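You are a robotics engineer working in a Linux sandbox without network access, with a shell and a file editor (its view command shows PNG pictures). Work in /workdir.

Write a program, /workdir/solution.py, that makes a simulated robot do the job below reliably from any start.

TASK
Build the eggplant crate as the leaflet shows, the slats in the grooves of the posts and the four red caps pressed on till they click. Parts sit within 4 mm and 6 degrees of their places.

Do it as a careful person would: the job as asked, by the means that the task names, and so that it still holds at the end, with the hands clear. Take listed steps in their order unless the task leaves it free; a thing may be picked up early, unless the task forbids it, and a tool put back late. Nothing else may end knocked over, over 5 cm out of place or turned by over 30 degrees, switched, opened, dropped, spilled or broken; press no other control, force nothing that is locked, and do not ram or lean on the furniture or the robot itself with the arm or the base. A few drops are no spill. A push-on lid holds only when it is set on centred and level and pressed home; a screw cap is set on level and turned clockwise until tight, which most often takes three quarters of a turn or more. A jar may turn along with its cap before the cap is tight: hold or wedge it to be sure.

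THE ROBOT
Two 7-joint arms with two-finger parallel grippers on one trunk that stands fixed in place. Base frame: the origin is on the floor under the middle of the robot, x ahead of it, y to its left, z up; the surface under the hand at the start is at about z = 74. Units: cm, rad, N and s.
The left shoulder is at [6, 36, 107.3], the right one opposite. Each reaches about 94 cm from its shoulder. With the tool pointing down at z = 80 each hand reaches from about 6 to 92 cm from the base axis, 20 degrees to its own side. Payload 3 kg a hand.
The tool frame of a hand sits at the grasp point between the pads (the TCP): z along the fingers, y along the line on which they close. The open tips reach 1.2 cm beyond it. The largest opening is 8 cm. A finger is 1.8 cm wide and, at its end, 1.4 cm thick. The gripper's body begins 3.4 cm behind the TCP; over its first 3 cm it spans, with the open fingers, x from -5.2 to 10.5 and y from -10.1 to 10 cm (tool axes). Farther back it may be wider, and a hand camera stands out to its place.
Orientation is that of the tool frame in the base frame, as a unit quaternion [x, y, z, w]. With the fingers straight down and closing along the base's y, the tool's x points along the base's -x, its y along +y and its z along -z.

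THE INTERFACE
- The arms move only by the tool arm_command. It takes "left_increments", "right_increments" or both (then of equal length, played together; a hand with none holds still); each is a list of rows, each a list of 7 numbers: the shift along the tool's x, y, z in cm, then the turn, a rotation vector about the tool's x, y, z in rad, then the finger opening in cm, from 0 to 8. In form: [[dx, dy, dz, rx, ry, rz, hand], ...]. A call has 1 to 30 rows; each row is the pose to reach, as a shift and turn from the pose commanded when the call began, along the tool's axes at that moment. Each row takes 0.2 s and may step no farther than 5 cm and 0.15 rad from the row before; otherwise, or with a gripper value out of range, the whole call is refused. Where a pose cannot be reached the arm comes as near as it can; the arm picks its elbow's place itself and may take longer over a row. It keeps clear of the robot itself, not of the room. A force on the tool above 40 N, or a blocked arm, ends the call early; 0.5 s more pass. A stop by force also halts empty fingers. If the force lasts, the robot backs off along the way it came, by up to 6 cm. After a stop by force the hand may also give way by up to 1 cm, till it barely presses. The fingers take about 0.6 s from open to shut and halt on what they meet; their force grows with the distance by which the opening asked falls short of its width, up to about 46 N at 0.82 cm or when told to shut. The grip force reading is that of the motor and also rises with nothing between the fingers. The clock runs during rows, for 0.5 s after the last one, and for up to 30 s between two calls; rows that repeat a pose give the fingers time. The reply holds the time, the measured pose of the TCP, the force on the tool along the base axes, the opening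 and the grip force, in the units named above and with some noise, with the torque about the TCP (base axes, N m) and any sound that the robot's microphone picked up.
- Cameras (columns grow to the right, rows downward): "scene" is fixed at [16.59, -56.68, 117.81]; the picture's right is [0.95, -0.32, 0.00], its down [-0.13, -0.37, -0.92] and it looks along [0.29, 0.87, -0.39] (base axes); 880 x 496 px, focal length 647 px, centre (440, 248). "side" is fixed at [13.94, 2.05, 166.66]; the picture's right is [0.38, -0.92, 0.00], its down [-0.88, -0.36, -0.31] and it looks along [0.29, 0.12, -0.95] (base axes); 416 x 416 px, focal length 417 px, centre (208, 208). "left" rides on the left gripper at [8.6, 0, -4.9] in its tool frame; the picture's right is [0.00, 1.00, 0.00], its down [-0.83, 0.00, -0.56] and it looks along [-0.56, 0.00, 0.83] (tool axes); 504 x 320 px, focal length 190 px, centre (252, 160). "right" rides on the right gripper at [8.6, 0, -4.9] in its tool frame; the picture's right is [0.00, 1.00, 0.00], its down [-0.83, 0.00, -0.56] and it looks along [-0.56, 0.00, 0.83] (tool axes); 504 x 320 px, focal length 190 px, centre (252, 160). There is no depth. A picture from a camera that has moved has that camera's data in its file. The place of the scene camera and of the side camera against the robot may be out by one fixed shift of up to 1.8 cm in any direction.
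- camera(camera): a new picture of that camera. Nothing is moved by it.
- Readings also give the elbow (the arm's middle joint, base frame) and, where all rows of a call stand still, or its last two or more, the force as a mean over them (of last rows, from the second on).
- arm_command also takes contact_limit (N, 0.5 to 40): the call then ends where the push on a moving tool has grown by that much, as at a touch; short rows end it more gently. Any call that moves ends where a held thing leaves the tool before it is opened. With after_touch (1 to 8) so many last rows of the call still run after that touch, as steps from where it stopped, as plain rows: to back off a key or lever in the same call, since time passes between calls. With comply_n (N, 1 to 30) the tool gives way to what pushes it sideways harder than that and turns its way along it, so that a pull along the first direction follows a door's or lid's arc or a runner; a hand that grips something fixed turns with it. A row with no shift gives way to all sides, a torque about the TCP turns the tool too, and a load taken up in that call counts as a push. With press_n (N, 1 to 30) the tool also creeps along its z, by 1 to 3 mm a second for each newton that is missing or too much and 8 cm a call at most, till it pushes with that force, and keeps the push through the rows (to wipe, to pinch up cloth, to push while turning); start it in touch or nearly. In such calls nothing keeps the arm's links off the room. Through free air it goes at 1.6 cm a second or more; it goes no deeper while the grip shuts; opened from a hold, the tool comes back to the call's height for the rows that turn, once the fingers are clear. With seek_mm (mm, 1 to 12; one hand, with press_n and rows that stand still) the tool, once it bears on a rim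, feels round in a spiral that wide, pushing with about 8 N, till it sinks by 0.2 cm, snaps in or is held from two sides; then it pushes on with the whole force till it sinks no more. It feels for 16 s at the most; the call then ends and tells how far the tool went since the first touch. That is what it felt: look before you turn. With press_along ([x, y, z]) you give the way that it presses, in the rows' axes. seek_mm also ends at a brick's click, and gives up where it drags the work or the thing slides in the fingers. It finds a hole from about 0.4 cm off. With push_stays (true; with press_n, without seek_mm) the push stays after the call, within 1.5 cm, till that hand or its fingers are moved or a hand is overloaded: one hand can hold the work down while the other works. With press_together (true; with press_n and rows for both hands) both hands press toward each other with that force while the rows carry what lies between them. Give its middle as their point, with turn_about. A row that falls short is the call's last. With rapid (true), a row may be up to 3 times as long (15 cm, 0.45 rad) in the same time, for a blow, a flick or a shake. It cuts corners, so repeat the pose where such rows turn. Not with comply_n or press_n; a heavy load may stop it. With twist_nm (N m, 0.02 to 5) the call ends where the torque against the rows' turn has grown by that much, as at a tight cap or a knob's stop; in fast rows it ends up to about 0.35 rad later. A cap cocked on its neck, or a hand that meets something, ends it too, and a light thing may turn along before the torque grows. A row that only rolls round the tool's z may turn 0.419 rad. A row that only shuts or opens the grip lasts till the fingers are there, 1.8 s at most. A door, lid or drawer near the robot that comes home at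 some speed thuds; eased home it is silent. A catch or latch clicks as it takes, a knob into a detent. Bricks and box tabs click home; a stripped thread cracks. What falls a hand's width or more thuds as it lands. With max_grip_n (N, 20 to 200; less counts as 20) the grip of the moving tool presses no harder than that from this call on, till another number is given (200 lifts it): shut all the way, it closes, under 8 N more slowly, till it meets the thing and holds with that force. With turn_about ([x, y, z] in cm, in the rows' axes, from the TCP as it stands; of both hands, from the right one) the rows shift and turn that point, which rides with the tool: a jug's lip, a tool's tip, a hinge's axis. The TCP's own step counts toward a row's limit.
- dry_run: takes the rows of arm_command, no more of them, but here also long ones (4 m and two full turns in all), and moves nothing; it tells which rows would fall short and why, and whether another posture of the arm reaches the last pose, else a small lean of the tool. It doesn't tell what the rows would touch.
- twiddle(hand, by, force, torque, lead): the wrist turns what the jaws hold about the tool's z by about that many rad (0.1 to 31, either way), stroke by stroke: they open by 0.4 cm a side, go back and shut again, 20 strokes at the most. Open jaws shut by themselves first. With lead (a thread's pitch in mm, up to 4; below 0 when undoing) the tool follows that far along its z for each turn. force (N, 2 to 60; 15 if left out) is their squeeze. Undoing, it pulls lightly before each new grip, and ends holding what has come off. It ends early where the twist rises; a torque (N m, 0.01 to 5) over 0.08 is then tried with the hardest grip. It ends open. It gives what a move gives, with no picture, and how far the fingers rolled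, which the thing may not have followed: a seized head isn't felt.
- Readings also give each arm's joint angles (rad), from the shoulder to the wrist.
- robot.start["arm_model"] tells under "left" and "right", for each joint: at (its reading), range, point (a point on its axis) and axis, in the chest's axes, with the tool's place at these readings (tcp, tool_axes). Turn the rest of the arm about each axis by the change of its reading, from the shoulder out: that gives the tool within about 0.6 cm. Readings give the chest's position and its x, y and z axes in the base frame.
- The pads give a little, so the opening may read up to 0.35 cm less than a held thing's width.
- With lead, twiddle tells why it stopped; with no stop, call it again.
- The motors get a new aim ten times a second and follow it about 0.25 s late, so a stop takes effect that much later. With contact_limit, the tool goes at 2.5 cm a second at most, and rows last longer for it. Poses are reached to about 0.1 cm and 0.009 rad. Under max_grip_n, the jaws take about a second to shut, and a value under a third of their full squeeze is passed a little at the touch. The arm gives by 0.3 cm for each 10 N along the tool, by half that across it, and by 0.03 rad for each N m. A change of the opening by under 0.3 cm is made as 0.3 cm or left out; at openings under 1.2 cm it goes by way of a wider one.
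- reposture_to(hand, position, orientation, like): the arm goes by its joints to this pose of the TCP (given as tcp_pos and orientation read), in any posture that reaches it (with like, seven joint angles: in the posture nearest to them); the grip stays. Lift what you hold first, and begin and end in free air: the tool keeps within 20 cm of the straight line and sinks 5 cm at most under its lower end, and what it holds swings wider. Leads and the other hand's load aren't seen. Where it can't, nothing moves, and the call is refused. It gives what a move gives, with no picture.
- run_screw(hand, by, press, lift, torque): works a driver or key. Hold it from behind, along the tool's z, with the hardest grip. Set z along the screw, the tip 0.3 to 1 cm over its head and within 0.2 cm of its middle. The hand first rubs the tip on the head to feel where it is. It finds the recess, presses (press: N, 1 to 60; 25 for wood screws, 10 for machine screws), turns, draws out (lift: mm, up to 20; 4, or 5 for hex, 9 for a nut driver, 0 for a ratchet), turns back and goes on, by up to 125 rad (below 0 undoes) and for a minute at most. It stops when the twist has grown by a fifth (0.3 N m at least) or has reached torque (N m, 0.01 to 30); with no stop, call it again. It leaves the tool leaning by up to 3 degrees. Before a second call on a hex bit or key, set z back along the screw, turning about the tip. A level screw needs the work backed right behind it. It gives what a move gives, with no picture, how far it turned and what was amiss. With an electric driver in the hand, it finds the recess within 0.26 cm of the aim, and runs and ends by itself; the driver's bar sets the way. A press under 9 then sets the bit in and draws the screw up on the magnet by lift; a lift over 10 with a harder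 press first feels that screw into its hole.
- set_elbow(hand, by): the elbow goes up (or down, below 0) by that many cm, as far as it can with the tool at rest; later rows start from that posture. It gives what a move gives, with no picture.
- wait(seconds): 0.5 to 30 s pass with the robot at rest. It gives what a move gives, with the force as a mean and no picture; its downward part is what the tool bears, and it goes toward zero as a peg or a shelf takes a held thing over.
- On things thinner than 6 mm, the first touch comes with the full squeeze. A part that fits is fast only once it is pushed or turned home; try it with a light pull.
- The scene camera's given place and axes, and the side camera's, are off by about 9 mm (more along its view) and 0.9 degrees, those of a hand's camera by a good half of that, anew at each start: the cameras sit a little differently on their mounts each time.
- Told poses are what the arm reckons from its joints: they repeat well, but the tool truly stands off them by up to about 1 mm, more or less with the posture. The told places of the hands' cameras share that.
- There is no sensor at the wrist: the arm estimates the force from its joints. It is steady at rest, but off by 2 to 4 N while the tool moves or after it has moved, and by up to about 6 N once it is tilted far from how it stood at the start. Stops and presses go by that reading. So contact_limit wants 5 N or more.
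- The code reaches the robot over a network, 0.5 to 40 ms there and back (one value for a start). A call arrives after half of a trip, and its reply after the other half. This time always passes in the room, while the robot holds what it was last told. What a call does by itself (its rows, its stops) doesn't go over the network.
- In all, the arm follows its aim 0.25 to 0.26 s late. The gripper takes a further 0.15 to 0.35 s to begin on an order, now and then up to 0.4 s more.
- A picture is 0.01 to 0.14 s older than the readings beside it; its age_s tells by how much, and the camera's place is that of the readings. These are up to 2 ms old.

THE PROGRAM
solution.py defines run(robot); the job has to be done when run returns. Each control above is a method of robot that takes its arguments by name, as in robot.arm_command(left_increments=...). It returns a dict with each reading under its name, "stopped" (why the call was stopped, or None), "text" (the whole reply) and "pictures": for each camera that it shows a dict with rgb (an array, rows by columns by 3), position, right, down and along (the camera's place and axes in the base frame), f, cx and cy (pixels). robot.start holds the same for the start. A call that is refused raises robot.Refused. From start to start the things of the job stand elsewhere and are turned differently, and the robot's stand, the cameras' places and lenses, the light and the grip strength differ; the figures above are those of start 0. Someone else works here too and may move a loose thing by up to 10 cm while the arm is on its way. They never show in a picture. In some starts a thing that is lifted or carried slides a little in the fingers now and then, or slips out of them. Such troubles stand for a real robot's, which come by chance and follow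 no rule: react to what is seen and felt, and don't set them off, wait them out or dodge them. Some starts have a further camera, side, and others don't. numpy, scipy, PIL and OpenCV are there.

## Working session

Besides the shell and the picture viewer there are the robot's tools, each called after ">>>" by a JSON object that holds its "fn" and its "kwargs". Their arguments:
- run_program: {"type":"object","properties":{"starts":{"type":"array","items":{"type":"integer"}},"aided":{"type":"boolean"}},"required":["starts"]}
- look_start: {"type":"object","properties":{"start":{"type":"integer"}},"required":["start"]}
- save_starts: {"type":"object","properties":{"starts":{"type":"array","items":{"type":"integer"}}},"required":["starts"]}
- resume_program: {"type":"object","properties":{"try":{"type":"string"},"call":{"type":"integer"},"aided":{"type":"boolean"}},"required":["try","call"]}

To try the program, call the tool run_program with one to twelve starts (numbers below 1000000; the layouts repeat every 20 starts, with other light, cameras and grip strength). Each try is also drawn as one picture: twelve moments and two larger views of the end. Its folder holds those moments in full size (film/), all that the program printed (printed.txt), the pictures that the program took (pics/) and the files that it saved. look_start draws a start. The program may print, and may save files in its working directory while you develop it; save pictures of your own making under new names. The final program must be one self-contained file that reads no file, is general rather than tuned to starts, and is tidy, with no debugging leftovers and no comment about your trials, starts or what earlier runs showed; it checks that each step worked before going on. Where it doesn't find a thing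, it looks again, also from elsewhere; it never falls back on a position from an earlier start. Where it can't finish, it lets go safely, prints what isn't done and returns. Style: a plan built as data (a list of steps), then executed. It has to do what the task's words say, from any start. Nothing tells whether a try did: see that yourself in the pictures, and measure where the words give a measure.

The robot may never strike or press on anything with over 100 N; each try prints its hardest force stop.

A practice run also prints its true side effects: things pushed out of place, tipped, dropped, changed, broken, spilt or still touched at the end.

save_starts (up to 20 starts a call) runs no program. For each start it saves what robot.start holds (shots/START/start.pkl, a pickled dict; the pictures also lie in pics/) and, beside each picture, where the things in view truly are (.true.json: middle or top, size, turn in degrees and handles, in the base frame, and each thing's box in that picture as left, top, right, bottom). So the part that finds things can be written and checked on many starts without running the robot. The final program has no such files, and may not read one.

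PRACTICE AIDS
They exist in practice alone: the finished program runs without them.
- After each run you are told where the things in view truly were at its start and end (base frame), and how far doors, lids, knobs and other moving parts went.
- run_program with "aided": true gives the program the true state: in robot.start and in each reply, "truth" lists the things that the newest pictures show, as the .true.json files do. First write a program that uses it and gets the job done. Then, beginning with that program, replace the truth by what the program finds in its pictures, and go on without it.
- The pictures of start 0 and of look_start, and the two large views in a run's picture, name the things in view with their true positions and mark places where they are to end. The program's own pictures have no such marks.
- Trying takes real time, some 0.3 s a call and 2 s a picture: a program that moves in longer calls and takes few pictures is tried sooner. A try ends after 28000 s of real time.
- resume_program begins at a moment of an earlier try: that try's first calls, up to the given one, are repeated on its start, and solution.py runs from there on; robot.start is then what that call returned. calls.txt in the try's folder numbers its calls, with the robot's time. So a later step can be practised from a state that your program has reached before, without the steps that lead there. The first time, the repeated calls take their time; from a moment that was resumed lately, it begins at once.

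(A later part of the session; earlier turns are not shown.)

```bash
cd /workdir && sed -n 417,805p parts/g_job.py
```

```text
    def grasp(self, thing, grip):
        """Looks at the thing from just over it and shuts the fingers on it. Gives its pose in the tool frame."""
        arm = self.left
        self.right.retrace()
        self.misses.append(thing.pose @ grip.approach)
        arm.travel(raised(thing.pose @ grip.approach, 5), self.relief(), grip.opening, onward=5)
        views, before = [arm.look()], thing.pose
        if thing.kind in RACKS:
            self.track(views, thing)
        elif thing in self.base:
            self.track(views, self.base[thing])
            self.refine(views, thing)
        elif self.astray(thing):
            self.best_of(views, [thing], [before], STILL)
        else:
            self.best_of(views, [thing], [before], ON_TABLE, (4, 4, 3, 2), 12)
        if support(views, [thing], self.things())[0] < 0.48:
            thing.pose = before
            raise Trouble(f'the {thing.kind} is not where it was')
        goal = arm.true_to(thing.pose @ grip.approach)
        above, lowest = raised(goal, 3), raised(goal, -0.5 * grip.shallow)
        if not arm.move(line(arm.aim, above, 1.0) + [above] + line(above, lowest, 0.5), contact_limit=8):
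            if not grip.shallow or arm.pose[2, 3] > goal[2, 3] + 0.15:
                raise Trouble(f'the fingers met something beside the {thing.kind}')
            arm.go(raised(arm.aim, 0.06))
        error = untwist(inv(arm.pose) @ thing.pose @ grip.approach)
        arm.grip(0)
        if arm.width < 0.45 or (grip.firm and abs(arm.width - grip.width) > 0.35):
            arm.grip(grip.opening)
            raise Trouble(f'the fingers missed the {thing.kind}')
        self.misses.pop()
        return twist(error * (1, 0, 1, 0, 1, 0)) @ inv(grip.tool)

    def take(self, part, grip):
        """Lifts a part, and sets it down again if it is jammed so that the crate or a rack comes along."""
        arm, spot = self.left, apply(part.pose @ grip.tool, [(0, 0, 0)]) * (1, 1, 0) + (0, 0, TABLE + 0.3)
        under = [rack for rack in self.homes if self.astray(part) and depth_in([rack], spot)[0] > 0]
        under += [self.fixtures['floor']] * int(self.in_crate(part))
        arm.hold = self.grasp(part, grip)
        arm.load, self.firm = part, grip.firm
        self.note_loose(part)
        if self.right.load:
            self.right.load = None
            self.right.grip(2.6)
            self.right.go(VICE @ shift(z=-12), 2.0)
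            self.right.trail = [PARKED]
            self.right.retrace()
        start = arm.aim
        arm.go(raised(start, 2.5), 0.6)
        if not all(self.stands_flat(fixture) for fixture in under):
            arm.go(start, 0.3, contact_limit=8)
            self.misses.append(start)
            self.let_go()
            raise Trouble(f'the {part.kind} is jammed')

    def let_go(self):
        """Opens the left hand and draws it up, at first along the faces of its fingers."""
        arm = self.left
        arm.load = None
        arm.grip(min(round(arm.width, 1) + 1.2, 8))
        clear = shift(*3 * unit(UP - arm.aim[2, 1] * arm.aim[:3, 1])) @ arm.aim
        arm.move(line(arm.aim, clear, 1.5) + line(clear, raised(clear, 3), 1.5))

    def line_up(self, seat, twirl):
        """Brings the load over its seat and measures both, once more if it has turned in the fingers. Gives the tool's goal."""
        arm, base = self.left, self.fixtures[seat.base or 'floor']
        for _ in range(3):
            hold = arm.hold
            over = raised(self.seat_pose(seat) @ twirl @ inv(hold), seat.entry + HOVER)
            ways = self.ways_round(arm.aim, over) if seat.kind != 'post' else ()
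            arm.travel(over, self.relief(), ways=ways, onward=seat.entry + HOVER - seat.may_fall)
            self.watch()
            own = arm.look()
            if seat.base:
                self.track([own], base)
            side = self.side_view(base) if seat.base else self.right.look()
            if seat.posts:
                fit([own, side], [Group([self.seated[name]], IN_SOCKET) for name in seat.posts], self.things(), (2, 2))
            self.measure_load(own, side, self.firm)
            if apart(hold, arm.hold)[1] < 6:
                return self.seat_pose(seat) @ twirl @ inv(arm.hold)
            self.right.retrace()
        raise Trouble(f'the {seat.kind} does not stay put in the fingers')

    def lower_into(self, seat, twirl):
        """Lowers the load into its seat. False if it stuck on the way, and has been lifted off again."""
        arm, put = self.left, self.line_up(seat, twirl)
        relief, opening = self.relief(), round(arm.width + 1.2, 1)
        height = seat.release(relief, put, opening)[1]
        if seat in SEATS and relief.rise(apply(raised(put, height), hand_skin(opening)), 0.125) > 0.15:
            raise Trouble(f'the hand has no room to set the {seat.kind} in')
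        way = max(seat.ways_in(self.seat_pose(seat), put), key=lambda way: (arm.ease(way[0]), arm.gap_to_other(way[:1], 0)))
        way = [raised(T, max(put[2, 3] + height - T[2, 3], 0)) for T in way]
        arm.go(arm.true_to(way[0]), 0.5)
        *way, goal = (arm.true_to(T) for T in [*way, raised(put, height)])
        poses = line(arm.aim, way[0]) + [T for a, b in zip(way, way[1:]) for T in line(a, b, 0.15)] + line(way[-1], goal, 0.5)
        arm.move(poses, contact_limit=9)

        def stuck():
            return seat.base and arm.pose[2, 3] - goal[2, 3] > (0.55 if seat.kind == 'cap' else 0.4)

        if stuck() and seat.kind in ('post', 'cap'):
            arm.move([arm.aim], press_n=12, seek_mm=3, press_along=arm.downward)
        if not stuck():
            return True
        arm.go(raised(way[0], 4), 0.5)
        self.measure_load(arm.look(), self.side_view(self.fixtures[seat.base]), self.firm)
        self.right.retrace()
        return False

    def press_home(self):
        """Presses the held cap down, harder by steps, till it clicks."""
        arm = self.left
        if not arm.heard:
            arm.move([arm.aim] * 10, press_n=30, press_along=arm.downward)
        if not arm.heard:
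            arm.go(raised(arm.aim, -0.6), 0.04, contact_limit=6)
        if not arm.heard:
            arm.go(raised(arm.aim, -0.6), 0.2)
        return bool(arm.heard)

    def set_in(self, seat, twirl):
        """Puts the load in the seat, and checks that it stays there. A post that was set in from the side is looked at from above."""
        arm, part = self.left, self.left.load
        if not any(self.lower_into(seat, twirl) for _ in range(3)):
            raise Trouble(f'the {seat.kind} does not go in')
        if seat.kind == 'cap' and seat.base and not self.press_home():
            raise Trouble('the cap did not click')
        self.let_go()
        part.pose = self.seat_pose(seat) @ twirl
        if not seat.base or (part.kind == 'post' and lean_of(arm.pose) < 155):
            self.take_stock()
            return
        views = [arm.look()]
        self.track(views, self.fixtures[seat.base])
        views.append(self.side_view(self.fixtures[seat.base]))
        if self.best_of(views, [part], [self.seat_pose(seat) @ twirl], FREE) < 0.6 or (seat in SEATS and not self.sits_in(part, seat)):
            raise Trouble(f'the {seat.kind} does not sit right')
        self.note_seated(views, part, seat)

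    def hand_over(self, seat, twirl):
        """Gives the load to the right hand, which turns it on edge."""
        left, right, part = self.left, self.right, self.left.load
        right.retrace()
        left.travel(seat.pose @ twirl @ inv(left.hold), self.relief(), ways=self.ways_round(left.aim, seat.pose))
        right.go(seat.tool @ shift(z=-12))
        self.measure_load(left.look(), right.look(), self.firm)
        left.go(left.true_to(seat.pose @ twirl @ inv(left.hold)), 1.0)
        right.go(seat.tool @ shift(z=-4), 2.0, opening=2.6)
        if not right.go(right.true_to(seat.tool), 0.5, contact_limit=8):
            raise Trouble(f'the right hand met the {part.kind}')
        right.grip(0)
        if abs(right.width - 0.7) > 0.3:
            right.grip(2.6)
            raise Trouble(f'the right hand missed the {part.kind}')
        right.load, right.hold = part, inv(seat.tool) @ seat.pose @ twirl
        self.let_go()
        right.go(VICE)

    def bring(self, choice):
        """Carries out a choice. False if there is none."""
        if not choice.part:
            return False
        if not self.left.load:
            self.take(choice.part, choice.grip)
        try:
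            (self.hand_over if isinstance(choice.seat, Vice) else self.set_in)(choice.seat, choice.twirl)
        finally:
            if self.left.load:
                self.misses.append(self.seat_pose(choice.seat) @ choice.twirl @ choice.grip.tool)
        return True

    # ---- making room

    def slide(self, thing, goals):
        """Slides a rack over the table, or the divider along its slot, to the first of the goals for which the hand has room."""
        arm = self.left
        here, there = self.relief(*[thing][thing.kind in RACKS:]), self.relief(*self.with_contents(thing))

        def cost(grip, pose, relief):
            return tightness(relief, apply(pose @ grip.tool, hand_skin(grip.opening))) + strain(arm, pose @ grip.tool, 10)

        grips = [(grip.cost + cost(grip, thing.pose, here), grip) for grip in GRIPS[thing.kind]]
        grips = [(first, grip) for first, grip in grips if first < np.inf]
        for goal in goals if grips else ():
            total, grip = min(((first + cost(grip, goal, there), grip) for first, grip in grips), key=lambda option: option[0])
            if total < np.inf:
                step = inv(thing.pose) @ goal
                hold = self.grasp(thing, grip)
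                arm.go(arm.true_to(thing.pose @ step @ inv(hold)), 0.4, contact_limit=15)
                Group(self.with_contents(thing), RIGID).move_to(arm.pose @ hold)
                self.let_go()
                self.track([arm.look()], self.base.get(thing, thing))
                return True
        return False

    def shift_divider(self, parts, seat, limit):
        """Slides the divider half out of its slot, for it stands in the hand's way to the short slats."""
        rack = self.fixtures['short rack']
        for divider in [part for part in self.with_contents(rack) if part.kind == 'divider' and seat.kind == 'short slat']:
            start, relief, options = divider.pose, self.relief(rack, divider), []
            for x in (-4.6, 4.6):
                divider.pose = start @ shift(*(inv(start) @ rack.pose @ (x, 0, 0, 1))[:1])
                if relief.rise(apply(divider.pose, divider.shape.points), 0.5) < 0:
                    costs = [self.choose([part], [seat]).cost for part in parts]
                    options += [(np.minimum(costs, 20).sum(), divider.pose)] * int(min(costs) < limit - 1)
            divider.pose = start
            return self.slide(divider, [goal for _, goal in sorted(options, key=lambda option: option[0])])
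        return False

    def rack_goals(self, rack, *without):
        """The poses to which a rack can slide, the nearest first."""
        relief, foot, options = self.relief(*self.with_contents(rack), *without), rack.shape.points + 0.2 * UP, []
        for x, y, yaw in itertools.product(range(-6, 7, 2), range(-7, 8), (0, -10, 10, -20, 20)):
            way = [shift(k * x, k * y) @ rack.pose @ turn('z', k * yaw) for k in (0.5, 1)]
            if all(relief.rise(points, 0.5) < 0 < relief.wall_gap(points) - 0.5 and self.on_table(points) for points in (apply(T, foot) for T in way)):
                options.append((np.hypot(x, y) + 0.12 * abs(yaw), way[-1]))
        return [goal for _, goal in sorted(options, key=lambda option: option[0])]

    def pull_away(self, part):
        """Slides a slat rack away from a part that lies near it."""
        outline = cKDTree(apply(part.pose, part.shape.points)[:, :2])
        for rack in self.homes:
            def gap(pose):
                return min(outline.query(apply(pose, rack.shape.points)[:, :2])[0].min(), 7)
            goals = [goal for goal in self.rack_goals(rack, part) if gap(goal) > gap(rack.pose) + 2] if gap(rack.pose) < 5 else []
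            if self.slide(rack, sorted(goals, key=lambda goal: -gap(goal))):
                self.take_stock()
                return True
        return False

    def shift_rack(self, rack, kind):
        """Slides the rack a little, to where the hand has room to take the parts of this kind."""
        arm, things = self.left, self.with_contents(rack)
        relief = self.relief(*things)

        def within_reach(goal):
            def roomy(tool):
                return tightness(relief, apply(tool, hand_skin(1.9))) == 0 and arm.ease(tool) > 0.2
            places = [goal @ inv(rack.pose) @ part.pose for part in things if part.kind == kind]
            return sum(any(roomy(place @ grip.tool) for grip in GRIPS[kind] if grip.cost < 0.6) for place in places)

        goals, now = self.rack_goals(rack), within_reach(rack.pose)
        counts = sorted({sum(part.kind == kind for part in things), now + 1}, reverse=True)
        return self.slide(rack, (goal for count in counts if count > now for goal in goals if within_reach(goal) >= count))

    def drag(self, part, margin):
        """Drags a part under the fingertips, this far clear of other things, to where there is room to take it."""
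        arm, relief, alone, flat = self.left, self.relief(part), Relief([part], self.wall), lying(part)
        points, hand, yaw = apply(part.pose, part.shape.points), hand_skin(1.2), heading(part)
        takes = [(flat.pose @ grip.approach, grip.opening) for grip in loose_grips(flat, Relief([flat], self.wall)) if grip.firm][:40:3]

        @lru_cache(maxsize=None)
        def clear(x, y):
            there = points + (x, y, 0)
            return self.on_table(there) and relief.rise(there, margin if np.hypot(x, y) > 3 else 0) < 0.25

        @lru_cache(maxsize=None)
        def roomy(x, y):
            return relief.rise(apply(shift(x, y) @ flat.pose, flat.shape.points), 0.5) < 0.1 and any(
                arm.ease(shift(x, y) @ take) > 0.6 and tightness(relief, apply(shift(x, y) @ take, hand_skin(opening + 1))) == 0
                for take, opening in takes)

        for touch in touches(part, alone) if shortest_way(yaw, clear, roomy) else ():
            def passable(x, y):
                return clear(x, y) and strain(arm, shift(x, y) @ touch, 6) + tightness(relief, apply(shift(x, y) @ touch, hand)) < np.inf
            free = strain(arm, touch, 7, 14) + tightness(relief, apply(touch, hand)) < np.inf
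            way = free and shortest_way(yaw, passable, roomy)
            if way:
                arm.travel(raised(touch, 3), self.relief(), 1.2, onward=3)
                if not arm.go(raised(touch, -1.5), 0.4, contact_limit=7):
                    arm.move([T @ arm.aim for T in way], press_n=10, press_along=arm.downward)
                    part.pose = shift(*(arm.pose - touch)[:2, 3]) @ part.pose
                self.take_stock()
                return True
        return False

    def unbuild(self, stray):
        """Takes one of the parts of the crate that bar the hand's way to a stray part back to its rack."""
        def within_reach(without):
            return any(strain(self.left, stray.pose @ grip.approach, 7, 14) < np.inf for grip in loose_grips(stray, self.relief(*without)))

        capped = [('post', *name[1:]) for name in self.seated if name[0] == 'cap']
        slatted = [post for seat in SEATS if seat.name in self.seated for post in seat.posts]
        removable = [self.seated[seat.name] for seat in SEATS if seat.name in self.seated and not set(seat.posts) & set(capped)
                     and not (seat.name in slatted and capped)]
        if within_reach([]) or not within_reach(removable):
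            return False
        for part in list(removable):
            others = [other for other in removable if other is not part]
            removable = others if within_reach(others) else removable
        held = [seat for seat in SEATS if self.seated.get(seat.name) in removable][-1]
        upon = [seat for seat in SEATS if seat.name in self.seated and (held.name in seat.posts or held.posts and seat.posts == held.posts)]
        part = self.seated[([held] + upon)[-1].name]
        return self.bring(self.choose([part], [seat for seat in self.spare_seats(part) if seat.base]))

    # ---- the steps

    def fetch(self, parts, seat):
        """Takes one of some awkwardly placed parts to the seat, back to its rack, or a step nearer to that."""
        return any(self.bring(self.choose([part], [seat] * (part.kind == seat.kind) + self.spare_seats(part), any_grip=True))
                   for part in parts)

    def free(self, part):
        """Does one thing toward making room to take a stray part."""
        return self.drag(part, 0.5) or self.unbuild(part) or self.pull_away(part) or self.drag(part, 0)

    def advance(self, seat):
        """Does one thing toward filling the seat: first of all it sees to the stray parts. False if nothing can be done."""
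        strays = [part for part in self.parts if self.astray(part) and (part.kind != 'cap' or seat.kind == 'cap' or self.in_crate(part))]
        strays.sort(key=lambda part: (part.kind == 'post' and lean_of(part.pose) < 10, -part.middle[2]))
        if any(self.fetch([part], seat) or self.free(part) for part in strays):
            if len(strays) > 1 and not self.right.load:
                self.take_stock()
            return True
        if any(self.in_crate(part) for part in strays):
            return False
        parts = [part for part in self.parts if part.kind == seat.kind and part not in self.seated.values() and not self.astray(part)]
        choice = self.choose(parts, [seat])
        if choice.cost > 7 and parts and seat.kind.endswith('slat'):
            if self.shift_divider(parts, seat, choice.cost) or self.shift_rack(self.base[parts[0]], seat.kind):
                return True
        return self.bring(choice) or self.fetch(parts, seat) or any(self.free(part) for part in parts if part not in self.base)

    def fit_part(self, seat):
        """Fills the seat, and before it any earlier one that has been emptied again."""
        for _ in range(14):
            empty = [other for other in SEATS[:SEATS.index(seat) + 1] if other.name not in self.seated]
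            if not empty:
                self.misses = []
                return
            if not self.advance(empty[0]):
                break
        self.misses = []
        raise Trouble(f'no {empty[0].kind} can be brought to its place')

    def restore_racks(self):
        for rack, home in self.homes.items():
            distance, angle = apart(rack.pose, home)
            if distance > 2.5 or angle > 15:
                goals = [(np.dot(apart(goal, home), (1, 0.2)), goal) for goal in self.rack_goals(rack)]
                self.slide(rack, [goal for off, goal in sorted(goals, key=lambda option: option[0]) if off < distance + 0.2 * angle - 1])

    def clear_hands(self):
        self.right.retrace()
        self.left.travel(tool_pose(42, 25, 106), self.relief(), 8)

    def recover(self):
        """After a mishap: puts down what the left hand still holds, and looks at everything again."""
        arm, part = self.left, self.left.load
        if part:
            arm.go(raised(arm.aim, 3), 1.0)
            self.right.retrace()
            grip = Grip(inv(arm.hold), np.eye(4), arm.width, arm.width + 1.2, 0, self.firm)
            seats = [seat for seat in self.spare_seats(part) if not (self.firm and isinstance(seat, Vice))]
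            if not self.bring(self.destination(part, grip, seats, self.relief())):
                raise Trouble(f'there is no place to put the {part.kind}')
        if self.surveyed:
            self.take_stock()

    def give_up(self):
        """Sets down what the hands hold where they are, and tells what isn't done."""
        for arm in (self.left, self.right):
            with suppress(Trouble):
                if arm.load:
                    arm.go(raised(arm.aim, TABLE - arm.aim[2, 3]), 0.5, contact_limit=7)
                    arm.load = None
                    arm.grip(min(arm.width + 1.2, 8))
                    arm.go(raised(arm.aim, 12), 1.5)
        with suppress(Trouble):
            self.clear_hands()
        print('Not done:', ', '.join(seat.kind for seat in SEATS if seat.name not in self.seated) or 'clearing the hands')


def run(robot):
    job, mishaps, most_seated = Job(robot), 0, 0
    while mishaps < MAX_MISHAPS:
        try:
            if mishaps:
                job.recover()
            for name, *arguments in PLAN:
                getattr(job, name)(*arguments)
            return
        except (Trouble, robot.Refused) as trouble:
            print('Mishap:', trouble)
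            mishaps = 1 if len(job.seated) > most_seated else mishaps + 1
            most_seated = max(most_seated, len(job.seated))
    job.give_up()
```

```bash
cd /workdir && cat parts/f_plan.py
```

```text
# ------------------------------------------------------------------ grips

def tightness(relief, points):
    """0 with room all round the points, more as it gets tight, infinite without room."""
    gap = relief.wall_gap(points)
    for cost, margin in ((0, 0.875), (1, 0.5), (3, 0.25)):
        if gap > margin and relief.rise(points, margin) < -0.2:
            return cost
    return np.inf


def strain(arm, pose, *heights):
    """What speaks against the arm's going to the pose and to these heights over it."""
    lean = 180 - lean_of(pose)
    ease = min(arm.ease(raised(pose, height)) for height in (0, *heights)) if lean < 92 else 0
    return 3 * (1 - ease) + 0.08 * max(lean - 35, 0) if ease > 0.1 else np.inf


class Grip:
    """A way to take a thing. tool: the tool's pose in its frame; nudge: how the shutting fingers turn it first.

    A grip that isn't firm may leave the thing at any angle in the fingers. A shallow one needs the tips right down on what it lies on."""

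    def __init__(self, tool, nudge, width, opening, cost, firm=True, shallow=False):
        self.tool, self.approach, self.width, self.opening = tool, nudge @ tool, width, round(opening, 1)
        self.cost, self.firm, self.shallow = cost, firm, shallow


def grips_from_above(width, opening, top, bite, along=(0,), across=(0,), yaws=(0, 180), pitches=range(-30, 31, 5), nudges=()):
    """Grips whose tips go as far as bite under the top. A nudge is (axis, degrees, extra opening)."""
    grips = []
    for x, y, yaw, pitch, (axis, angle, extra) in itertools.product(along, across, yaws, pitches, [('x', 0, 0), *nudges]):
        tips = 1.2 * np.cos(np.radians(pitch)) + 0.9 * abs(np.sin(np.radians(pitch)))
        cost = 0.25 * np.hypot(x, y) + 0.04 * abs(pitch - 5) + 4 * extra
        grips.append(Grip(tool_pose(x, y, top - bite + tips, yaw, pitch), turn(axis, angle), width, opening + extra, cost))
    return sorted(grips, key=lambda grip: grip.cost)


def rack_grips(length, count):
    """Grips on the teeth beside a rack's slots."""
    across = [y + aside for y in rack_slots(count - 1) for aside in (0, -0.5, 0.5)] + [side * (RACK_PITCH * count / 2 + 0.3) for side in SIGNS]
    return grips_from_above(1.0, 3.0, 2.07, 1.0, (0.8 - length / 2, length / 2 - 0.8), across, (90, 270), range(-30, 31, 10))


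LEANS = [('x', 5, 0.3), ('x', -5, 0.3)]

# The grips for things that stand as they should.
GRIPS = {
    'post': grips_from_above(2.4, 4.0, POST_HEIGHT, 2.6, yaws=QUARTERS),
    'long slat': grips_from_above(0.7, 1.9, SLAT_HEIGHT - 0.5, 1.8, (0, -2, 2, -4, 4, -6, 6), nudges=LEANS),
    'short slat': grips_from_above(0.7, 1.9, SLAT_HEIGHT - 0.5, 1.8, (0, -1, 1, -2, 2, -2.5, 2.5, -3, 3), nudges=LEANS),
    'divider': grips_from_above(0.7, 2.4, DIVIDER_HEIGHT, 2.0, (0, -2, 2)),
    'cap': grips_from_above(3.1, 4.6, CAP_HEIGHT, 1.3, yaws=QUARTERS, pitches=range(-30, 46, 5), nudges=[('z', 8, 0.3), ('z', -8, 0.3)]),
    'long rack': rack_grips(LONG, 4),
    'short rack': rack_grips(SHORT, 5),
}


class Pinch:
    """Two opposite faces of a part, round a point between them. The fingers set them square if they are off by less than give."""

    def __init__(self, kind, axis, width, point, give=-1):
        self.axis, self.width, self.point, self.give = np.eye(3)[axis], width, np.array(point, float), give
        grid = np.mgrid[-2.45:2.5:0.1, -2.45:2.5:0.1].reshape(2, -1).T @ np.delete(np.eye(3), axis, 0) + point
        self.faces = [face[SHAPES[kind].depth(face) > 0] for face in (grid + side * (width / 2 - 0.1) * self.axis for side in SIGNS)]

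    def area(self, tool):
        """How much of the faces, in square cm, the pads of a tool at this pose would cover."""
        seen = [apply(inv(tool), face) for face in self.faces]
        return 0.01 * min(((abs(face[:, 0]) < 0.9) & (abs(face[:, 2] - 0.3) < 0.9)).sum() for face in seen)


def slat_pinches(kind, length):
    places = np.linspace(1.1 - length / 2, length / 2 - 1.1, int(length / 1.6))
    return [Pinch(kind, 1, 0.7, (x, 0, SLAT_HEIGHT / 2), 22) for x in places] + \
           [Pinch(kind, 2, 3.4 if abs(x) < length / 2 - 2.4 else SLAT_HEIGHT, (x, 0, SLAT_HEIGHT / 2)) for x in places]


PINCHES = {
    'post': [Pinch('post', axis, 2.4, (0, 0, z), 9) for axis in (0, 1) for z in (1.0, 3.0, 5.0, 7.0, 8.6)],
    'long slat': slat_pinches('long slat', LONG),
    'short slat': slat_pinches('short slat', SHORT),
    'divider': [Pinch('divider', 1, 0.7, (x, 0, z), 22) for x in (-4.4, -2, 0, 2, 4.4) for z in (1.2, 4.1, 7.0)],
    'cap': [Pinch('cap', axis, 3.1, (0, 0, z), 9) for axis in (0, 1) for z in (0.2, 0.8, 1.45)] + [Pinch('cap', 2, CAP_HEIGHT, (0, 0, 0.78))],
}


def loose_grips(part, relief):
    """The grips that there is room for on a part that lies any way up. The relief includes the part."""
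    grips, skews = [], (0, -8, 8, -25, 25, 45) if part.kind == 'cap' else (0, -8, 8)
    for pinch, side in itertools.product(PINCHES[part.kind], SIGNS):
        point, axis = apply(part.pose, pinch.point), part.pose[:3, :3] @ pinch.axis * side
        slope, yaw = np.degrees(np.arcsin(axis[2].clip(-1, 1))), np.degrees(np.arctan2(-axis[0], axis[1]))
        rolls = {round(slope - np.clip(slope, -less, less)) for less in (0, 8, 20, 50)}
        for roll, skew, pitch in itertools.product([roll for roll in rolls if abs(roll) < 35], skews, range(-60, 61, 10)):
            axes = turn('z', yaw + skew) @ turn('x', roll) @ turn('y', pitch) @ frame(DOWN)
            off = np.degrees(np.arccos(min(axes[:3, 1] @ axis, 1)))
            way = unit(UP - axes[2, 1] * axes[:3, 1])
            for extra in (1.3, 2.2, 3.2)[:1 + int(off > 5) + int(off > 15)] if off < 52 else ():
                opening = round(pinch.width + extra, 1)
                rise = max(relief.rise(apply(shift(*point) @ axes, hand_skin(opening)), 0.25) + 0.22, 0)
                approach = inv(part.pose) @ shift(*(point + way * rise / way[2])) @ axes
                area = pinch.area(approach) if rise < 3.5 else 0
                if area > 0.25:
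                    firm, middle = off <= pinch.give and area > 0.8, shift(*pinch.point)
                    squaring = unit(np.cross(pinch.axis * side, approach[:3, 1])) * np.radians(off) * (off < 40 or pinch.width < 1)
                    nudge = middle @ twist(np.r_[0, 0, 0, squaring]) @ inv(middle)
                    cost = 0.2 * np.linalg.norm(point - part.middle) + 0.03 * abs(pitch) + 0.08 * (off + abs(roll)) + 3 * max(1.8 - area, 0)
                    grips.append(Grip(inv(nudge) @ approach, nudge, pinch.width, opening, cost, firm, rise > 0 and area < 1.2))
                    break
    return sorted(grips, key=lambda grip: grip.cost)


def lying(part):
    """The part as it would lie flat on the bare table."""
    axes = part.pose[:3, {'post': [0, 1], 'cap': [0, 1, 2]}.get(part.kind, [1])].T
    axis = max([*axes, *-axes], key=lambda axis: axis[2])
    pose = twist(np.r_[part.middle, unit(np.cross(axis, UP)) * np.arccos(min(axis[2], 1))]) @ shift(*-part.middle) @ part.pose
    return Thing(part.kind, shift(z=TABLE - apply(pose, part.shape.corners)[:, 2].min()) @ pose)


def heading(part):
    """The way that a part's length runs over the table, in degrees."""
    x, y, _ = part.pose[:3, np.ptp(part.shape.corners, axis=0).argmax()]
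    return np.degrees(np.arctan2(y, x))


def touches(part, alone):
    """Tool poses that set the fingertips on top of a part, the best first. alone: the part's own relief."""
    long_way = np.eye(3)[np.ptp(part.shape.corners, axis=0).argmax()] * (part.shape.radius - 2.6)
    for pitch, along, yaw in itertools.product((0, 20, -20, 40), (0, -0.8, 0.8), range(0, 360, 30)):
        spot = apply(part.pose, part.shape.middle + along * long_way) * (1, 1, 0)
        yield tool_pose(*spot[:2], alone.rise(spot[None], 1.5), heading(part) + yaw, pitch) @ shift(0.9 * np.sign(pitch), 0, -1.2)


def shortest_way(yaw, passable, arrived, step=1.5, most=24):
    """The fewest level shifts, on a grid turned by yaw, that lead over passable ones to one that has arrived."""
    axes, ways, queue = step * turn('z', yaw)[:2, :2], {(0, 0): []}, [(0, 0)]
    for cell in queue:
        if len(ways[cell]) > 1 and arrived(*axes @ cell):
            return ways[cell]
        for move in sorted(itertools.product((-1, 0, 1), repeat=2), key=lambda move: np.hypot(*move)):
            near = cell[0] + move[0], cell[1] + move[1]
            if near not in ways and len(ways[cell]) < most:
                ways[near] = ways[cell] + [shift(*axes @ near)]
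                queue += [near] * bool(passable(*axes @ near))
    return None


# ------------------------------------------------------------------ places for parts

class Seat:
    """The place of a part on a base: the floor, a rack or, with None, the table. entry: how far over it the part first meets that."""

    def __init__(self, name, kind, pose, entry, base='floor', posts=(), may_fall=0.0, turns=None, cost=0.0):
        self.name, self.kind, self.pose, self.entry, self.base = name, kind, pose, entry, base
        self.posts, self.may_fall, self.turns, self.cost = posts, may_fall, turns or ALIKE[kind], cost

    def ways_in(self, pose, tool):
        """Ways for the tool, from just over the seat at this pose till the part is caught in it; tool: its pose at the very end.

        A slat goes between the posts one end first, and leans on that post while the other end follows."""
        if len(self.posts) < 2:
            return [[raised(tool, self.entry + 0.25), raised(tool, max(self.entry - 0.6, 0))]]
        tilt = np.degrees(0.9 / np.ptp(SHAPES[self.kind].corners[:, 0]))
        stops = (-0.2, 0.75, tilt), (-0.2, 0, tilt), (0.2, 0, tilt), (0.2, -0.9, tilt), (0, -1.4, 0)
        return [[pose @ shift(end * x, 0, self.entry + z) @ turn('y', end * angle) @ inv(pose) @ tool for x, z, angle in stops] for end in SIGNS]

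    def release(self, relief, tool, opening):
        """What speaks against letting go with the tool at this pose, and how much higher it must stay for want of room."""
        best = (np.inf, self.may_fall)
        for height in np.arange(0, self.may_fall + 0.01, 0.4):
            if 2 * height < best[0]:
                cost = tightness(relief, apply(raised(tool, height), hand_skin(round(opening, 1)))) + 2 * height
                best = (cost, height) if cost < best[0] else best
        return best


VICE = frame(np.array([(0, 0, 1), (1, 0, 0), (0, 1, 0)]).T, (47, 2, 99))


class Vice(Seat):
    """The right hand, held level and rolled by some degrees, as a place for a slat: it takes the slat's end, to turn it on edge."""

    def __init__(self, kind, roll):
        self.tool, corners = VICE @ turn('z', roll), SHAPES[kind].corners
        pose = self.tool @ turn('y', -90) @ shift(corners[:, 0].max() - 1.0, 0, -corners[:, 2].max() / 2)
        super().__init__('right hand', kind, pose, 0, None, cost=3)
        self.hand = cKDTree(apply(self.tool, hand_skin(2.6)))

    def release(self, relief, tool, opening):
        gap = self.hand.query(apply(tool, hand_skin(round(opening, 1))[::3]), distance_upper_bound=3)[0].min()
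        return (max(3 - gap, 0) + 0.06 * (180 - lean_of(tool)) if gap > 0.9 else np.inf), 0.0


def rack_seats(kind):
    entry, turns = (TENON, turns_of(kind, QUARTERS)) if kind == 'post' else (1.3, None)
    return [Seat('rack', kind, place, entry, rack, turns=turns, cost=2)
            for rack, held in RACKS.items() if kind in dict(held) for _, place in held]


def table_seats(kind, spot):
    """Ways to lay a part down at a spot on the table, the more costly the farther it then is from standing as it should."""
    shape, seats = SHAPES[kind], []
    lies = {'post': [(90, 15)], 'cap': [(0, 0), (90, 10), (180, 25)]}.get(kind, [(0, 10), (90, 25)])
    for (tilt, cost), yaw in itertools.product(lies, range(0, 360, 30)):
        pose = turn('z', yaw) @ turn('y' if kind in ('post', 'cap') else 'x', tilt) @ shift(*-shape.middle)
        pose = shift(*spot, TABLE - apply(pose, shape.corners)[:, 2].min()) @ pose
        seats.append(Seat('table', kind, pose, 0.5, None, may_fall=0.8, turns=turns_of(kind, QUARTERS) if kind == 'post' else None, cost=cost))
    return seats


def post_seat(a, b):
    yaw = {(-1, -1): 0, (1, -1): 90, (1, 1): 180, (-1, 1): -90}[a, b]
    return Seat(('post', a, b), 'post', upright(a * CORNER[0], b * CORNER[1], DECK, yaw), TENON)


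def slat_seat(length, side, ring):
    kind, z = length + ' slat', ring * SLAT_HEIGHT
    pose = upright(0, side * CORNER[1], DECK + z) if length == 'long' else upright(side * CORNER[0], 0, DECK + z, 90)
    posts = [('post', end, side) if length == 'long' else ('post', side, end) for end in SIGNS]
    return Seat((kind, side, ring), kind, pose, POST_HEIGHT - z, posts=posts, may_fall=4.0 if ring == 0 else 0.0)


def cap_seat(a, b):
    pose = shift(a * CORNER[0], b * CORNER[1], DECK + POST_HEIGHT - CAP_DEPTH)
    return Seat(('cap', a, b), 'cap', pose, CAP_DEPTH, posts=[('post', a, b)])


# ------------------------------------------------------------------ the plan

CORNERS = list(itertools.product(SIGNS, SIGNS))

PLAN = [
    ('survey',),
    *(('fit_part', post_seat(*corner)) for corner in CORNERS),
    *(('fit_part', slat_seat(length, side, ring)) for ring in (0, 1) for length in ('long', 'short') for side in SIGNS),
    ('fit_part', Seat(('divider',), 'divider', upright(0, 0, DECK, 90), POST_HEIGHT)),
    ('restore_racks',),
    *(('fit_part', cap_seat(*corner)) for corner in CORNERS),
    ('restore_racks',),
    ('clear_hands',),
]

SEATS = [step[1] for step in PLAN if step[0] == 'fit_part']
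MAX_MISHAPS = 10                        # in a row, without a further part set in
```

```bash
cd /workdir && cat parts/e_arm.py
```

```text
# ------------------------------------------------------------------ room to move

def skin(pieces, spacing):
    """Points all over the surface of convex pieces."""
    points = []
    for piece in pieces:
        for a, b, c in piece[ConvexHull(piece).simplices]:
            n = int(np.linalg.norm([b - a, c - a, c - b], axis=1).max() / spacing * 1.5) + 1
            u, v = np.array([(i, j) for i in range(n + 1) for j in range(n + 1 - i)]).T / n
            points.append(a + np.outer(u, b - a) + np.outer(v, c - a))
    points = np.vstack(points)
    return np.vstack([*pieces, points[np.unique(np.round(points / spacing), axis=0, return_index=True)[1]]])


BODY_SKIN = np.vstack([skin(HAND_BODY[:4], 0.5), skin(HAND_BODY[4:], 1.2)])


@lru_cache(maxsize=None)
def hand_skin(opening):
    return np.vstack([BODY_SKIN, skin(finger_pieces(opening), 0.3)])


class Relief:
    """The heights of the table and of what stands on it, and the wall beside it."""
    CELL, ORIGIN, SIZE = 0.125, np.array([5.0, -55.0]), (880, 1080)

    def __init__(self, things, wall, level=TABLE):
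        self.wall, self.widened = wall, {}
        self.heights = np.full(self.SIZE, level, np.float32)
        for thing in things:
            for piece, planes in zip(thing.shape.pieces, thing.shape.faces):
                self.add(apply(thing.pose, piece), planes @ inv(thing.pose))

    def cells(self, points):
        return np.clip(np.round((points[:, :2] - self.ORIGIN) / self.CELL).astype(int), 0, np.subtract(self.SIZE, 1))

    def add(self, corners, planes):
        cells = self.cells(corners)
        low, high = cells.min(0), cells.max(0) + 1
        inside = np.zeros(high - low, np.uint8)
        cv2.fillConvexPoly(inside, cv2.convexHull((cells - low)[:, ::-1].astype(np.int32)), 1)
        x, y = (self.ORIGIN[k] + self.CELL * np.arange(low[k], high[k]) for k in (0, 1))
        top = np.full(inside.shape, corners[:, 2].max())
        for a, b, c, d in planes[planes[:, 2] > 0.1]:
            top = np.minimum(top, (self.CELL * (c < 0.45) - d - a * x[:, None] - b * y) / c)
        patch = self.heights[low[0]:high[0], low[1]:high[1]]
        np.maximum(patch, top * inside, out=patch, casting='unsafe')

    def rise(self, points, margin):
        """How far the points must rise to be over everything within the margin beside them; below 0 if they are."""
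        if margin not in self.widened:
            size = 2 * int(round(margin / self.CELL)) + 1
            self.widened[margin] = cv2.dilate(self.heights, cv2.getStructuringElement(cv2.MORPH_ELLIPSE, (size, size)))
        return (self.widened[margin][tuple(self.cells(points).T)] - points[:, 2]).max()

    def buries(self, thing):
        """Whether something lies on top of the thing."""
        own = cv2.erode(Relief([thing], self.wall).heights, np.ones((3, 3)))
        return ((own > TABLE) & (self.heights > own + 0.3)).sum() > 30

    def free_spots(self, radius, edge, count=3):
        """Places on the table with this much room, far from all that is tall, where the left hand works with ease."""
        low, tall = (distance_transform_edt(self.heights[::4, ::4] < TABLE + z) * 4 * self.CELL for z in (0.1, 4))
        grid = self.ORIGIN + 4 * self.CELL * np.moveaxis(np.indices(low.shape), 0, -1)
        to_wall = self.wall[2] - grid @ self.wall[:2]
        room = np.minimum.reduce([low, to_wall, WORK_WIDTH - to_wall, grid[..., 0] - edge])
        merit = np.minimum(room - radius, 3) + np.minimum(np.minimum(tall, to_wall), 13)
        merit -= 0.5 * np.maximum(abs(np.linalg.norm(grid - (6, 36), axis=2) - 52) - 14, 0) + 100 * (room < radius)
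        for _ in range(count):
            spot = grid[np.unravel_index(merit.argmax(), merit.shape)]
            if merit.max() > -10:
                yield spot
            merit[np.linalg.norm(grid - spot, axis=2) < 6] = -100

    def wall_gap(self, points):
        return (self.wall[2] - points[:, :2] @ self.wall[:2]).min()


# ------------------------------------------------------------------ the arms

class Trouble(Exception):
    """A step did not go as planned."""


def tool_pose(x, y, z, yaw=0.0, pitch=0.0, roll=0.0):
    """Fingers down; at yaw 0 they close along y, with the camera toward the robot. Pitch raises the camera's side."""
    return frame(Rotation.from_euler('ZYX', (yaw, pitch, roll), degrees=True).as_matrix() @ DOWN, (x, y, z))


def raised(T, by):
    return shift(z=by) @ T


def coordinates(T):
    """A tool's position, its turn about the upright, and its lean as a level rotation vector."""
    axis = np.cross(-UP, T[:3, 2])
    lean = unit(axis) * np.arctan2(np.linalg.norm(axis), -T[2, 2])
    return np.r_[T[:3, 3], yaw_of(Rotation.from_rotvec(-lean).as_matrix() @ T[:3, :3] @ DOWN), np.degrees(lean[:2])]


def pose_at(c):
    return frame(Rotation.from_rotvec((*c[4:], 0), degrees=True).as_matrix(), c[:3]) @ tool_pose(0, 0, 0, c[3])


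def spaced(stops, step):
    """Coordinates on straight lines through the stops, no more than step and 8 degrees apart."""
    moves = np.diff(stops, axis=0)
    rows = np.maximum(np.linalg.norm(moves[:, :3], axis=1) / step, (abs(moves[:, 3]) + np.linalg.norm(moves[:, 4:], axis=1)) / 8)
    rows = np.r_[0, np.cumsum(rows + 1e-6)]
    marks = np.linspace(0, rows[-1], int(rows[-1]) + 2)
    return np.array([np.interp(marks, rows, column) for column in np.transpose(stops)]).T


def line(start, goal, step=4.0):
    a, b = coordinates(start), coordinates(goal)
    b[3] = a[3] + wrap(b[3] - a[3])
    return [pose_at(c) for c in spaced([a, b], step)[1:]]


def arch(heights):
    """The lowest arch over a row of heights."""
    k = np.arange(len(heights))
    corners = sorted(i for i in ConvexHull(np.c_[[*k, 0, k[-1]], [*heights, 0, 0]]).vertices if i < len(k))
    return np.interp(k, corners, np.take(heights, corners))


class Chain:
    """An arm's joints, to foresee how they will follow the tool."""

    def __init__(self, start, side, wall):
        model, chest = start['arm_model'][side], frame(np.transpose(start['chest axes']), start['chest position'])
        self.zero, (self.low, self.high) = np.array(model['at']), np.transpose(model['range'])
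        self.points, self.axes = apply(chest, model['point']), unit(model['axis'] @ chest[:3, :3].T)
        self.tool, self.wall = chest @ frame(np.transpose(model['tool_axes']), model['tcp']), wall

    def stand(self, joints):
        """The tool's pose, the elbow's place, and how the tool shifts (m) and turns with each joint."""
        T, points, axes = np.eye(4), [], []
        for R, point, axis in zip(Rotation.from_rotvec(self.axes * (joints - self.zero)[:, None]).as_matrix(), self.points, self.axes):
            points.append(apply(T, point))
            axes.append(T[:3, :3] @ axis)
            T = T @ frame(R, point - R @ point)
        T = T @ self.tool
        return T, points[3], np.c_[np.cross(axes, T[:3, 3] - points) / 100, axes].T

    def reach(self, joints, goal):
        """The nearest joint angles that bring the tool to the goal."""
        for _ in range(2):
            T, _, slopes = self.stand(joints)
            miss = np.r_[(goal - T)[:3, 3] / 100, untwist(goal @ inv(T))[3:]]
            joints = joints + slopes.T @ np.linalg.solve(slopes @ slopes.T + 1e-5 * np.eye(6), miss)
        return joints

    def postures(self, joints, poses):
        """The joint angles at each of the poses in turn."""
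        return itertools.islice(itertools.accumulate(poses, self.reach, initial=joints), 1, None)

    def wall_room(self, joints):
        """1 or more with the elbow well clear of the wall, 0 near it."""
        return (self.wall[2] - self.stand(joints)[1][:2] @ self.wall[:2] - 12.6) / 3

    def clear_of_wall(self, joints, poses):
        """The first of the poses, as far as they keep the elbow off the wall."""
        least = min(self.wall_room(joints) - 0.05, -0.07)
        return poses[:sum(1 for _ in itertools.takewhile(lambda now: self.wall_room(now) > least, self.postures(joints, poses)))]

    def elbow_room(self, joints):
        """1 or more with the elbow well clear of the wall and the trunk, 0 near either."""
        elbow = self.stand(joints)[1]
        return min(self.wall_room(joints), (abs(elbow[1]) + max(elbow[0], 0) - 18) / 5)

    def comfort(self, joints):
        """1 or more in an easy posture, 0 near a joint's end, with the wrist straight, or without room for the elbow."""
        return min((np.minimum(joints - self.low, self.high - joints).min() - 0.04) / 0.2, (joints[3] - 0.55) / 0.2,
                   (abs(joints[5]) - 0.08) / 0.2, self.elbow_room(joints))

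    def least_comfort(self, joints, poses):
        """The least comfort on the way through the poses, not counting the way out of an awkward start."""
        start, least = self.comfort(joints), 1.0
        for T, now in zip(poses, map(self.comfort, self.postures(joints, poses))):
            start = max(start, min(now, 1.0))
            least = min(least, now if now < start - 0.1 or T is poses[-1] else 1.0)
            if least < 0:
                break
        return least

    def swings(self, joints):
        """Ways to swing the elbow with the tool at rest, as lists of postures, the shortest first."""
        yield []
        (tool, start, slopes), least, ways = self.stand(joints), min(self.elbow_room(joints), 0.2), []
        for way in np.outer(SIGNS, np.linalg.svd(slopes)[2][-1]):
            now, mark, postures = joints, start, []
            for _ in range(26):
                now = self.reach(now + 0.15 * way, tool)
                _, elbow, slopes = self.stand(now)
                free = np.linalg.svd(slopes)[2][-1]
                way = free * np.sign(free @ way)
                if (np.clip(now, self.low, self.high) != now).any() or self.elbow_room(now) < least or len(postures) > 7:
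                    break
                if np.linalg.norm(elbow - mark) > 3.5:
                    mark, postures = elbow, postures + [now]
                    ways += [postures] * (len(postures) in (1, 2, 4, 6, 8))
        yield from sorted(ways, key=len)


Route = namedtuple('Route', 'lift swing poses')


class Arm:
    UPPER_ARM, FOREARM, WRIST_DROP, WRIST_OFFSET = 32.66, 39.28, 20.7, 8.8

    def __init__(self, robot, side, wall):
        self.robot, self.side, self.sign = robot, side, 1 if side == 'left' else -1
        self.chain, self.lens = Chain(robot.start, side, wall), Lens()
        self.load, self.hold, self.other = None, np.eye(4), None
        self.read(robot.start)
        self.aim, self.opening, self.heard, self.trail = self.pose, min(self.width, 8.0), '', []

    def read(self, reply):
        self.reply, self.width = reply, reply[self.side + '_grip_width']
        self.elbow, self.joints = np.array(reply[self.side + '_elbow']), np.array(reply[self.side + '_joint angles'])
        self.pose = frame(Rotation.from_quat(reply[self.side + '_orientation']).as_matrix(), reply[self.side + '_tcp_pos'])
        self.carry()
        if self.load and ('left the tool' in reply['text'] or self.width < 0.3):
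            lost, self.load, self.aim = self.load, None, self.pose
            raise Trouble(f'the {lost.kind} slipped out of the fingers')

    def carry(self):
        if self.load:
            self.load.pose = self.pose @ self.hold

    @property
    def hand(self):
        return Thing('hand', self.pose, hand_shape(round(self.width, 1)))

    @property
    def downward(self):
        return (-self.aim[2, :3]).tolist()

    def look(self):
        view = View(self.robot.camera(camera=self.side)['pictures'][self.side], self.lens, self.width, self.other.hand)
        self.pose = view.tool
        self.carry()
        return view

    def ease(self, T):
        """A quick guess at how well the arm gets to this pose with its elbow up: 1 with ease, 0 at its limit."""
        z = T[:3, 2]
        hub = T[:3, 3] - self.WRIST_DROP * z - self.chain.points[0]
        forearm = hub * (1, 1, 0)
        for _ in range(3):
            outward = unit(forearm - (forearm @ z) * z)
            wrist = hub - self.WRIST_OFFSET * outward
            reach, way = np.linalg.norm(wrist), unit(wrist)
            dip = np.arccos(np.clip((reach ** 2 + self.FOREARM ** 2 - self.UPPER_ARM ** 2) / (2 * reach * self.FOREARM), -1, 1)) + 0.21
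            forearm = way * np.cos(dip) - unit(UP - way[2] * way) * np.sin(dip)
        low, high = self.chain.low[6], self.chain.high[6]
        roll = self.sign * np.arctan2(-outward @ T[:3, 1], -outward @ T[:3, 0])
        spare = (high - low) / 2 - abs((roll - (low + high) / 2 + np.pi) % (2 * np.pi) - np.pi)
        return min((reach - 22.0) / 4, (70.5 - reach) / 4, (np.arccos(forearm @ z) - 0.2) / 0.3, (spare - 0.2) / 0.5, 1.0)

    def rows(self, poses):
        return {self.side + '_increments': [[*map(float, untwist(inv(self.aim) @ T)), float(self.opening)] for T in poses]}

    def allows(self, poses):
        """Whether the robot itself sees nothing against these poses."""
        return 'every row is in reach' in self.robot.dry_run(**self.rows(poses[::-1 - len(poses) // 30][::-1]))['text']

    def move(self, poses, opening=None, **options):
        """Goes through the poses. False if the arm stopped short."""
        self.opening, self.heard = self.opening if opening is None else opening, ''
        poses = list(poses) + [poses[-1]] * 2
        while poses:
            count = 28 if len(poses) > 30 else 30
            wanted, poses = poses[:count], poses[count:]
            batch = self.chain.clear_of_wall(self.joints, wanted) or [self.aim]
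            self.read(self.robot.arm_command(**self.rows(batch), **options))
            self.trail += [self.aim] + batch[:np.argmin([sum(apart(T, self.pose)) for T in batch])]
            self.heard += ' '.join(text for text in self.reply['text'].splitlines() if text.startswith('heard'))
            distance, angle = apart(batch[-1], self.pose)
            short = self.reply['stopped'] or 'out of reach' in self.reply['text'] or len(batch) < len(wanted)
            self.aim = self.pose if short or (not poses and (distance > 0.3 or angle > 1.0)) else batch[-1]
            if short:
                return False
        return True

    def go(self, goal, step=4.0, **options):
        return self.move(line(self.aim, goal, step), **options)

    def retrace(self):
        """Goes back, with open fingers, to where its trail began, unless it holds something."""
        if self.load:
            return
        stops = [self.aim] + self.trail[::-1]
        poses = [T for a, b in zip(stops, stops[1:]) if sum(apart(a, b)) > 0.01 for T in line(a, b, 4.5)]
        arrived = not poses or self.move(poses, 8)
        self.trail = [] if arrived else stops[:np.argmin([sum(apart(T, self.pose)) for T in stops]):-1]
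        if not arrived:
            raise Trouble(f'the {self.side} hand stopped on its way back')

    def swing(self, tool, postures):
        """Swings the elbow through the postures, as far as the robot will, with the tool at rest."""
        position, orientation = tool[:3, 3].tolist(), Rotation.from_matrix(tool[:3, :3]).as_quat().tolist()
        with suppress(self.robot.Refused):
            for joints in postures:
                self.read(self.robot.reposture_to(hand=self.side, position=position, orientation=orientation, like=joints.tolist()))
                self.aim = self.pose
                if self.reply['stopped']:
                    raise Trouble(f'the {self.side} elbow stopped on its way')

    def unwind(self):
        """Swings the upper arm upright, and takes the twist out of it."""
        erect = min(([self.joints, *swing][-1] for swing in self.chain.swings(self.joints)), key=lambda joints: abs(joints[1]))
        *_, usual = self.chain.postures(np.r_[erect[0] + erect[2], 0, 0, erect[3:]], [self.aim] * 4)
        self.swing(self.aim, [usual] if erect is self.joints else [erect, usual])

    def true_to(self, goal):
        """The pose to ask for so that the tool, lagging as it does now, ends at the goal."""
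        return goal @ inv(self.pose) @ self.aim

    def grip(self, opening):
        self.move([self.aim] * 3, opening)

    def outline(self, opening):
        """Points on the hand and on its load, which may slide down a little, in the tool frame."""
        if self.load:
            load = apply(self.hold, self.load.shape.points)
            return np.vstack([hand_skin(round(self.width, 1)), load, load + (0, 0, 0.9)])
        return hand_skin(round(max(opening, self.width), 1))

    def gap_to_other(self, poses, opening):
        """How near this hand comes to the other hand, or to its forearm, at these poses."""
        other, points = self.other, self.outline(opening)[::7]
        points = np.vstack([apply(T, points) for T in poses])
        hand = cKDTree(apply(other.pose, other.outline(other.width)[::3])).query(points, distance_upper_bound=6)[0]
        forearm = cKDTree(np.linspace(apply(other.pose, (0, 0, -self.WRIST_DROP)), other.elbow, 20)).query(points)[0]
        return min(hand.min(), forearm.min() - 9)

    def paths(self, goal, ways):
        """Coordinates from here to the goal by each of the ways (lists of x, y), turning early or late and either way round."""
        a, b = coordinates(self.aim), coordinates(goal)
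        angle = wrap(b[3] - a[3])
        for stops, (begin, end), by in itertools.product(ways, ((0, 1), (0.3, 1), (0, 0.6), (0.45, 0.55)), (angle, angle - 360 * np.sign(angle))):
            if self.chain.low[6] - 1.5 < self.joints[6] + self.sign * np.radians(by) < self.chain.high[6] + 1.5:
                corners = np.array([a[:2], *stops, b[:2]])
                along = np.r_[0, np.cumsum(np.linalg.norm(np.diff(corners, axis=0), axis=1) + 1e-3)]
                marks = np.union1d(along / along[-1], (begin, end))
                places = [np.interp(marks * along[-1], along, column) for column in corners.T] + [a[2] + marks * (b[2] - a[2])]
                turns = a[3:] + np.outer(ramp(marks, begin, end), np.r_[by, b[4:] - a[4:]])
                yield spaced(np.c_[np.transpose(places), turns], 1.5)

    def route(self, goal, relief, opening, may_swing=True, ways=(), onward=0.0, berth=None):
        """A route to the goal, just over everything, from which the arm can go onward down; berth: room to leave the other hand."""
        points, step = self.outline(opening), 2.0 if self.load else 3.5
        gap = min(1.0, *(relief.wall_gap(apply(T, points)) - 0.1 for T in (self.aim, goal)))
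        best = (0.0, None)
        for path in self.paths(goal, [*ways, [], [(48, 20 * self.sign)]]):
            outlines = [apply(pose_at(c), points) for c in path]
            if min(relief.wall_gap(outline) for outline in outlines) < gap:
                continue
            path[:, 2] = arch([c[2] + max(relief.rise(outline, 1.5) + 1.5, 0) for c, outline in zip(path, outlines)])
            top, *poses = (pose_at(c) for c in spaced(path, step))
            lift = line(self.aim, top, step) + [top]
            poses += [poses[-1]] + line(poses[-1], goal, step)
            if berth and self.gap_to_other([raised(T, height) for T in poses for height in (0, 5)], opening) < berth:
                break
            if len(self.chain.clear_of_wall(self.joints, lift)) < len(lift):
                lift, poses = [self.aim], lift + poses
            *_, joints = self.chain.postures(self.joints, lift)
            for swing in self.chain.swings(joints) if may_swing else [[]]:
                comfort = self.chain.least_comfort([joints, *swing][-1], poses + line(goal, raised(goal, -onward)))
                if comfort > best[0] and (swing or self.allows(lift + poses)):
                    best = comfort + 0.15, Route(lift, swing, poses)
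                if best[0] > 0.75:
                    break
            if best[0] > 0.4:
                break
        return best[1]

    def follow(self, poses, opening):
        """Goes through the poses, and a little way back if it is stopped."""
        if not self.move(poses, opening):
            self.go(poses[max(np.argmin([sum(apart(T, self.pose)) for T in poses]) - 3, 0)], 2.0)
            raise Trouble(f'the {self.side} hand stopped on its way')

    def get_to(self, goal, relief, opening=None, **wishes):
        """Goes to the goal if there is a route. After a swing of the elbow it plans anew from the posture that it truly has."""
        opening = self.opening if opening is None else opening
        route = self.route(goal, relief, opening, **wishes)
        for _ in range(2):
            if route and route.swing:
                self.follow(route.lift, opening)
                self.swing(route.lift[-1], route.swing)
                route = self.route(goal, relief, opening, False, **wishes) or self.route(goal, relief, opening, **wishes)
        if route is None or route.swing:
            return False
        self.follow(route.lift + route.poses, opening)
        return True

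    def travel(self, goal, relief, opening=None, **wishes):
        """Goes to the goal. If it finds no way, or the upper arm is twisted, it first unwinds that at a pose in the open."""
        if (self.load or abs(self.joints[2]) < 1.3) and self.get_to(goal, relief, opening, **wishes):
            return
        clearing = tool_pose(53, 18 * self.sign, 104, -45 * self.sign, 10)
        if self.get_to(clearing, relief, opening) or (not self.load and abs(self.joints[1]) < 0.2):
            self.unwind()
        if not self.get_to(goal, relief, opening, **wishes):
            raise Trouble(f'the {self.side} hand has no free way')
```

```bash
cd /workdir && ls runs | tail -5; ls runs/027* | head -20; cat runs/027*/*/log.txt 2>/dev/null | grep -o "heard[^|]*" | sort | uniq -c | sort -rn | head; cat lg.py | head -20
```

```text
027_start107
027_start108
027_start109
027_start110
027_start111
runs/027_start100:
calls.txt
film
film.png
log.txt
pics
printed.txt
snaps.pkl
solution.py
state_00_call0.pkl
state_01_call50.pkl
state_02_call68.pkl
state_03_call92.pkl
state_04_call111.pkl
state_05_call130.pkl
state_06_call150.pkl
state_07_call170.pkl
state_08_call190.pkl
state_09_call211.pkl
state_10_call231.pkl
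"""lg.py RUN START from to [width] [pattern]: log lines between two call numbers"""
import sys,glob,re
d=glob.glob('runs/%s_start%s'%tuple(sys.argv[1:3]))+glob.glob('runs/%s_start%s_*'%tuple(sys.argv[1:3]));a,b=map(int,sys.argv[3:5]);w=int(sys.argv[5]) if len(sys.argv)>5 else 170
k=0;c=0
for l in open(d[0]+'/log.txt').read().split('Traceback')[0].splitlines():
    m=re.search(r'#(\d+)',l);k=int(m.group(1)) if m else k
    if a<=k<=b and c<70 and (len(sys.argv)<7 or re.search(sys.argv[6],l)):
        l=re.sub(r' err \[[^]]*\]','',l.strip()).replace(', ',',');l=re.sub(r'; the commanded pose.*','',l)
        l=re.sub(r"\{'contact_limit': (\d+)\} stopped in row \d+ \(\w+ hand\): the force on the tool changed.*",r'STOP\1',l);l=re.sub(r"\{'contact_limit': (\d+)\}",r'',l)
        print(l.replace("'",'')[:w]);c+=1
```

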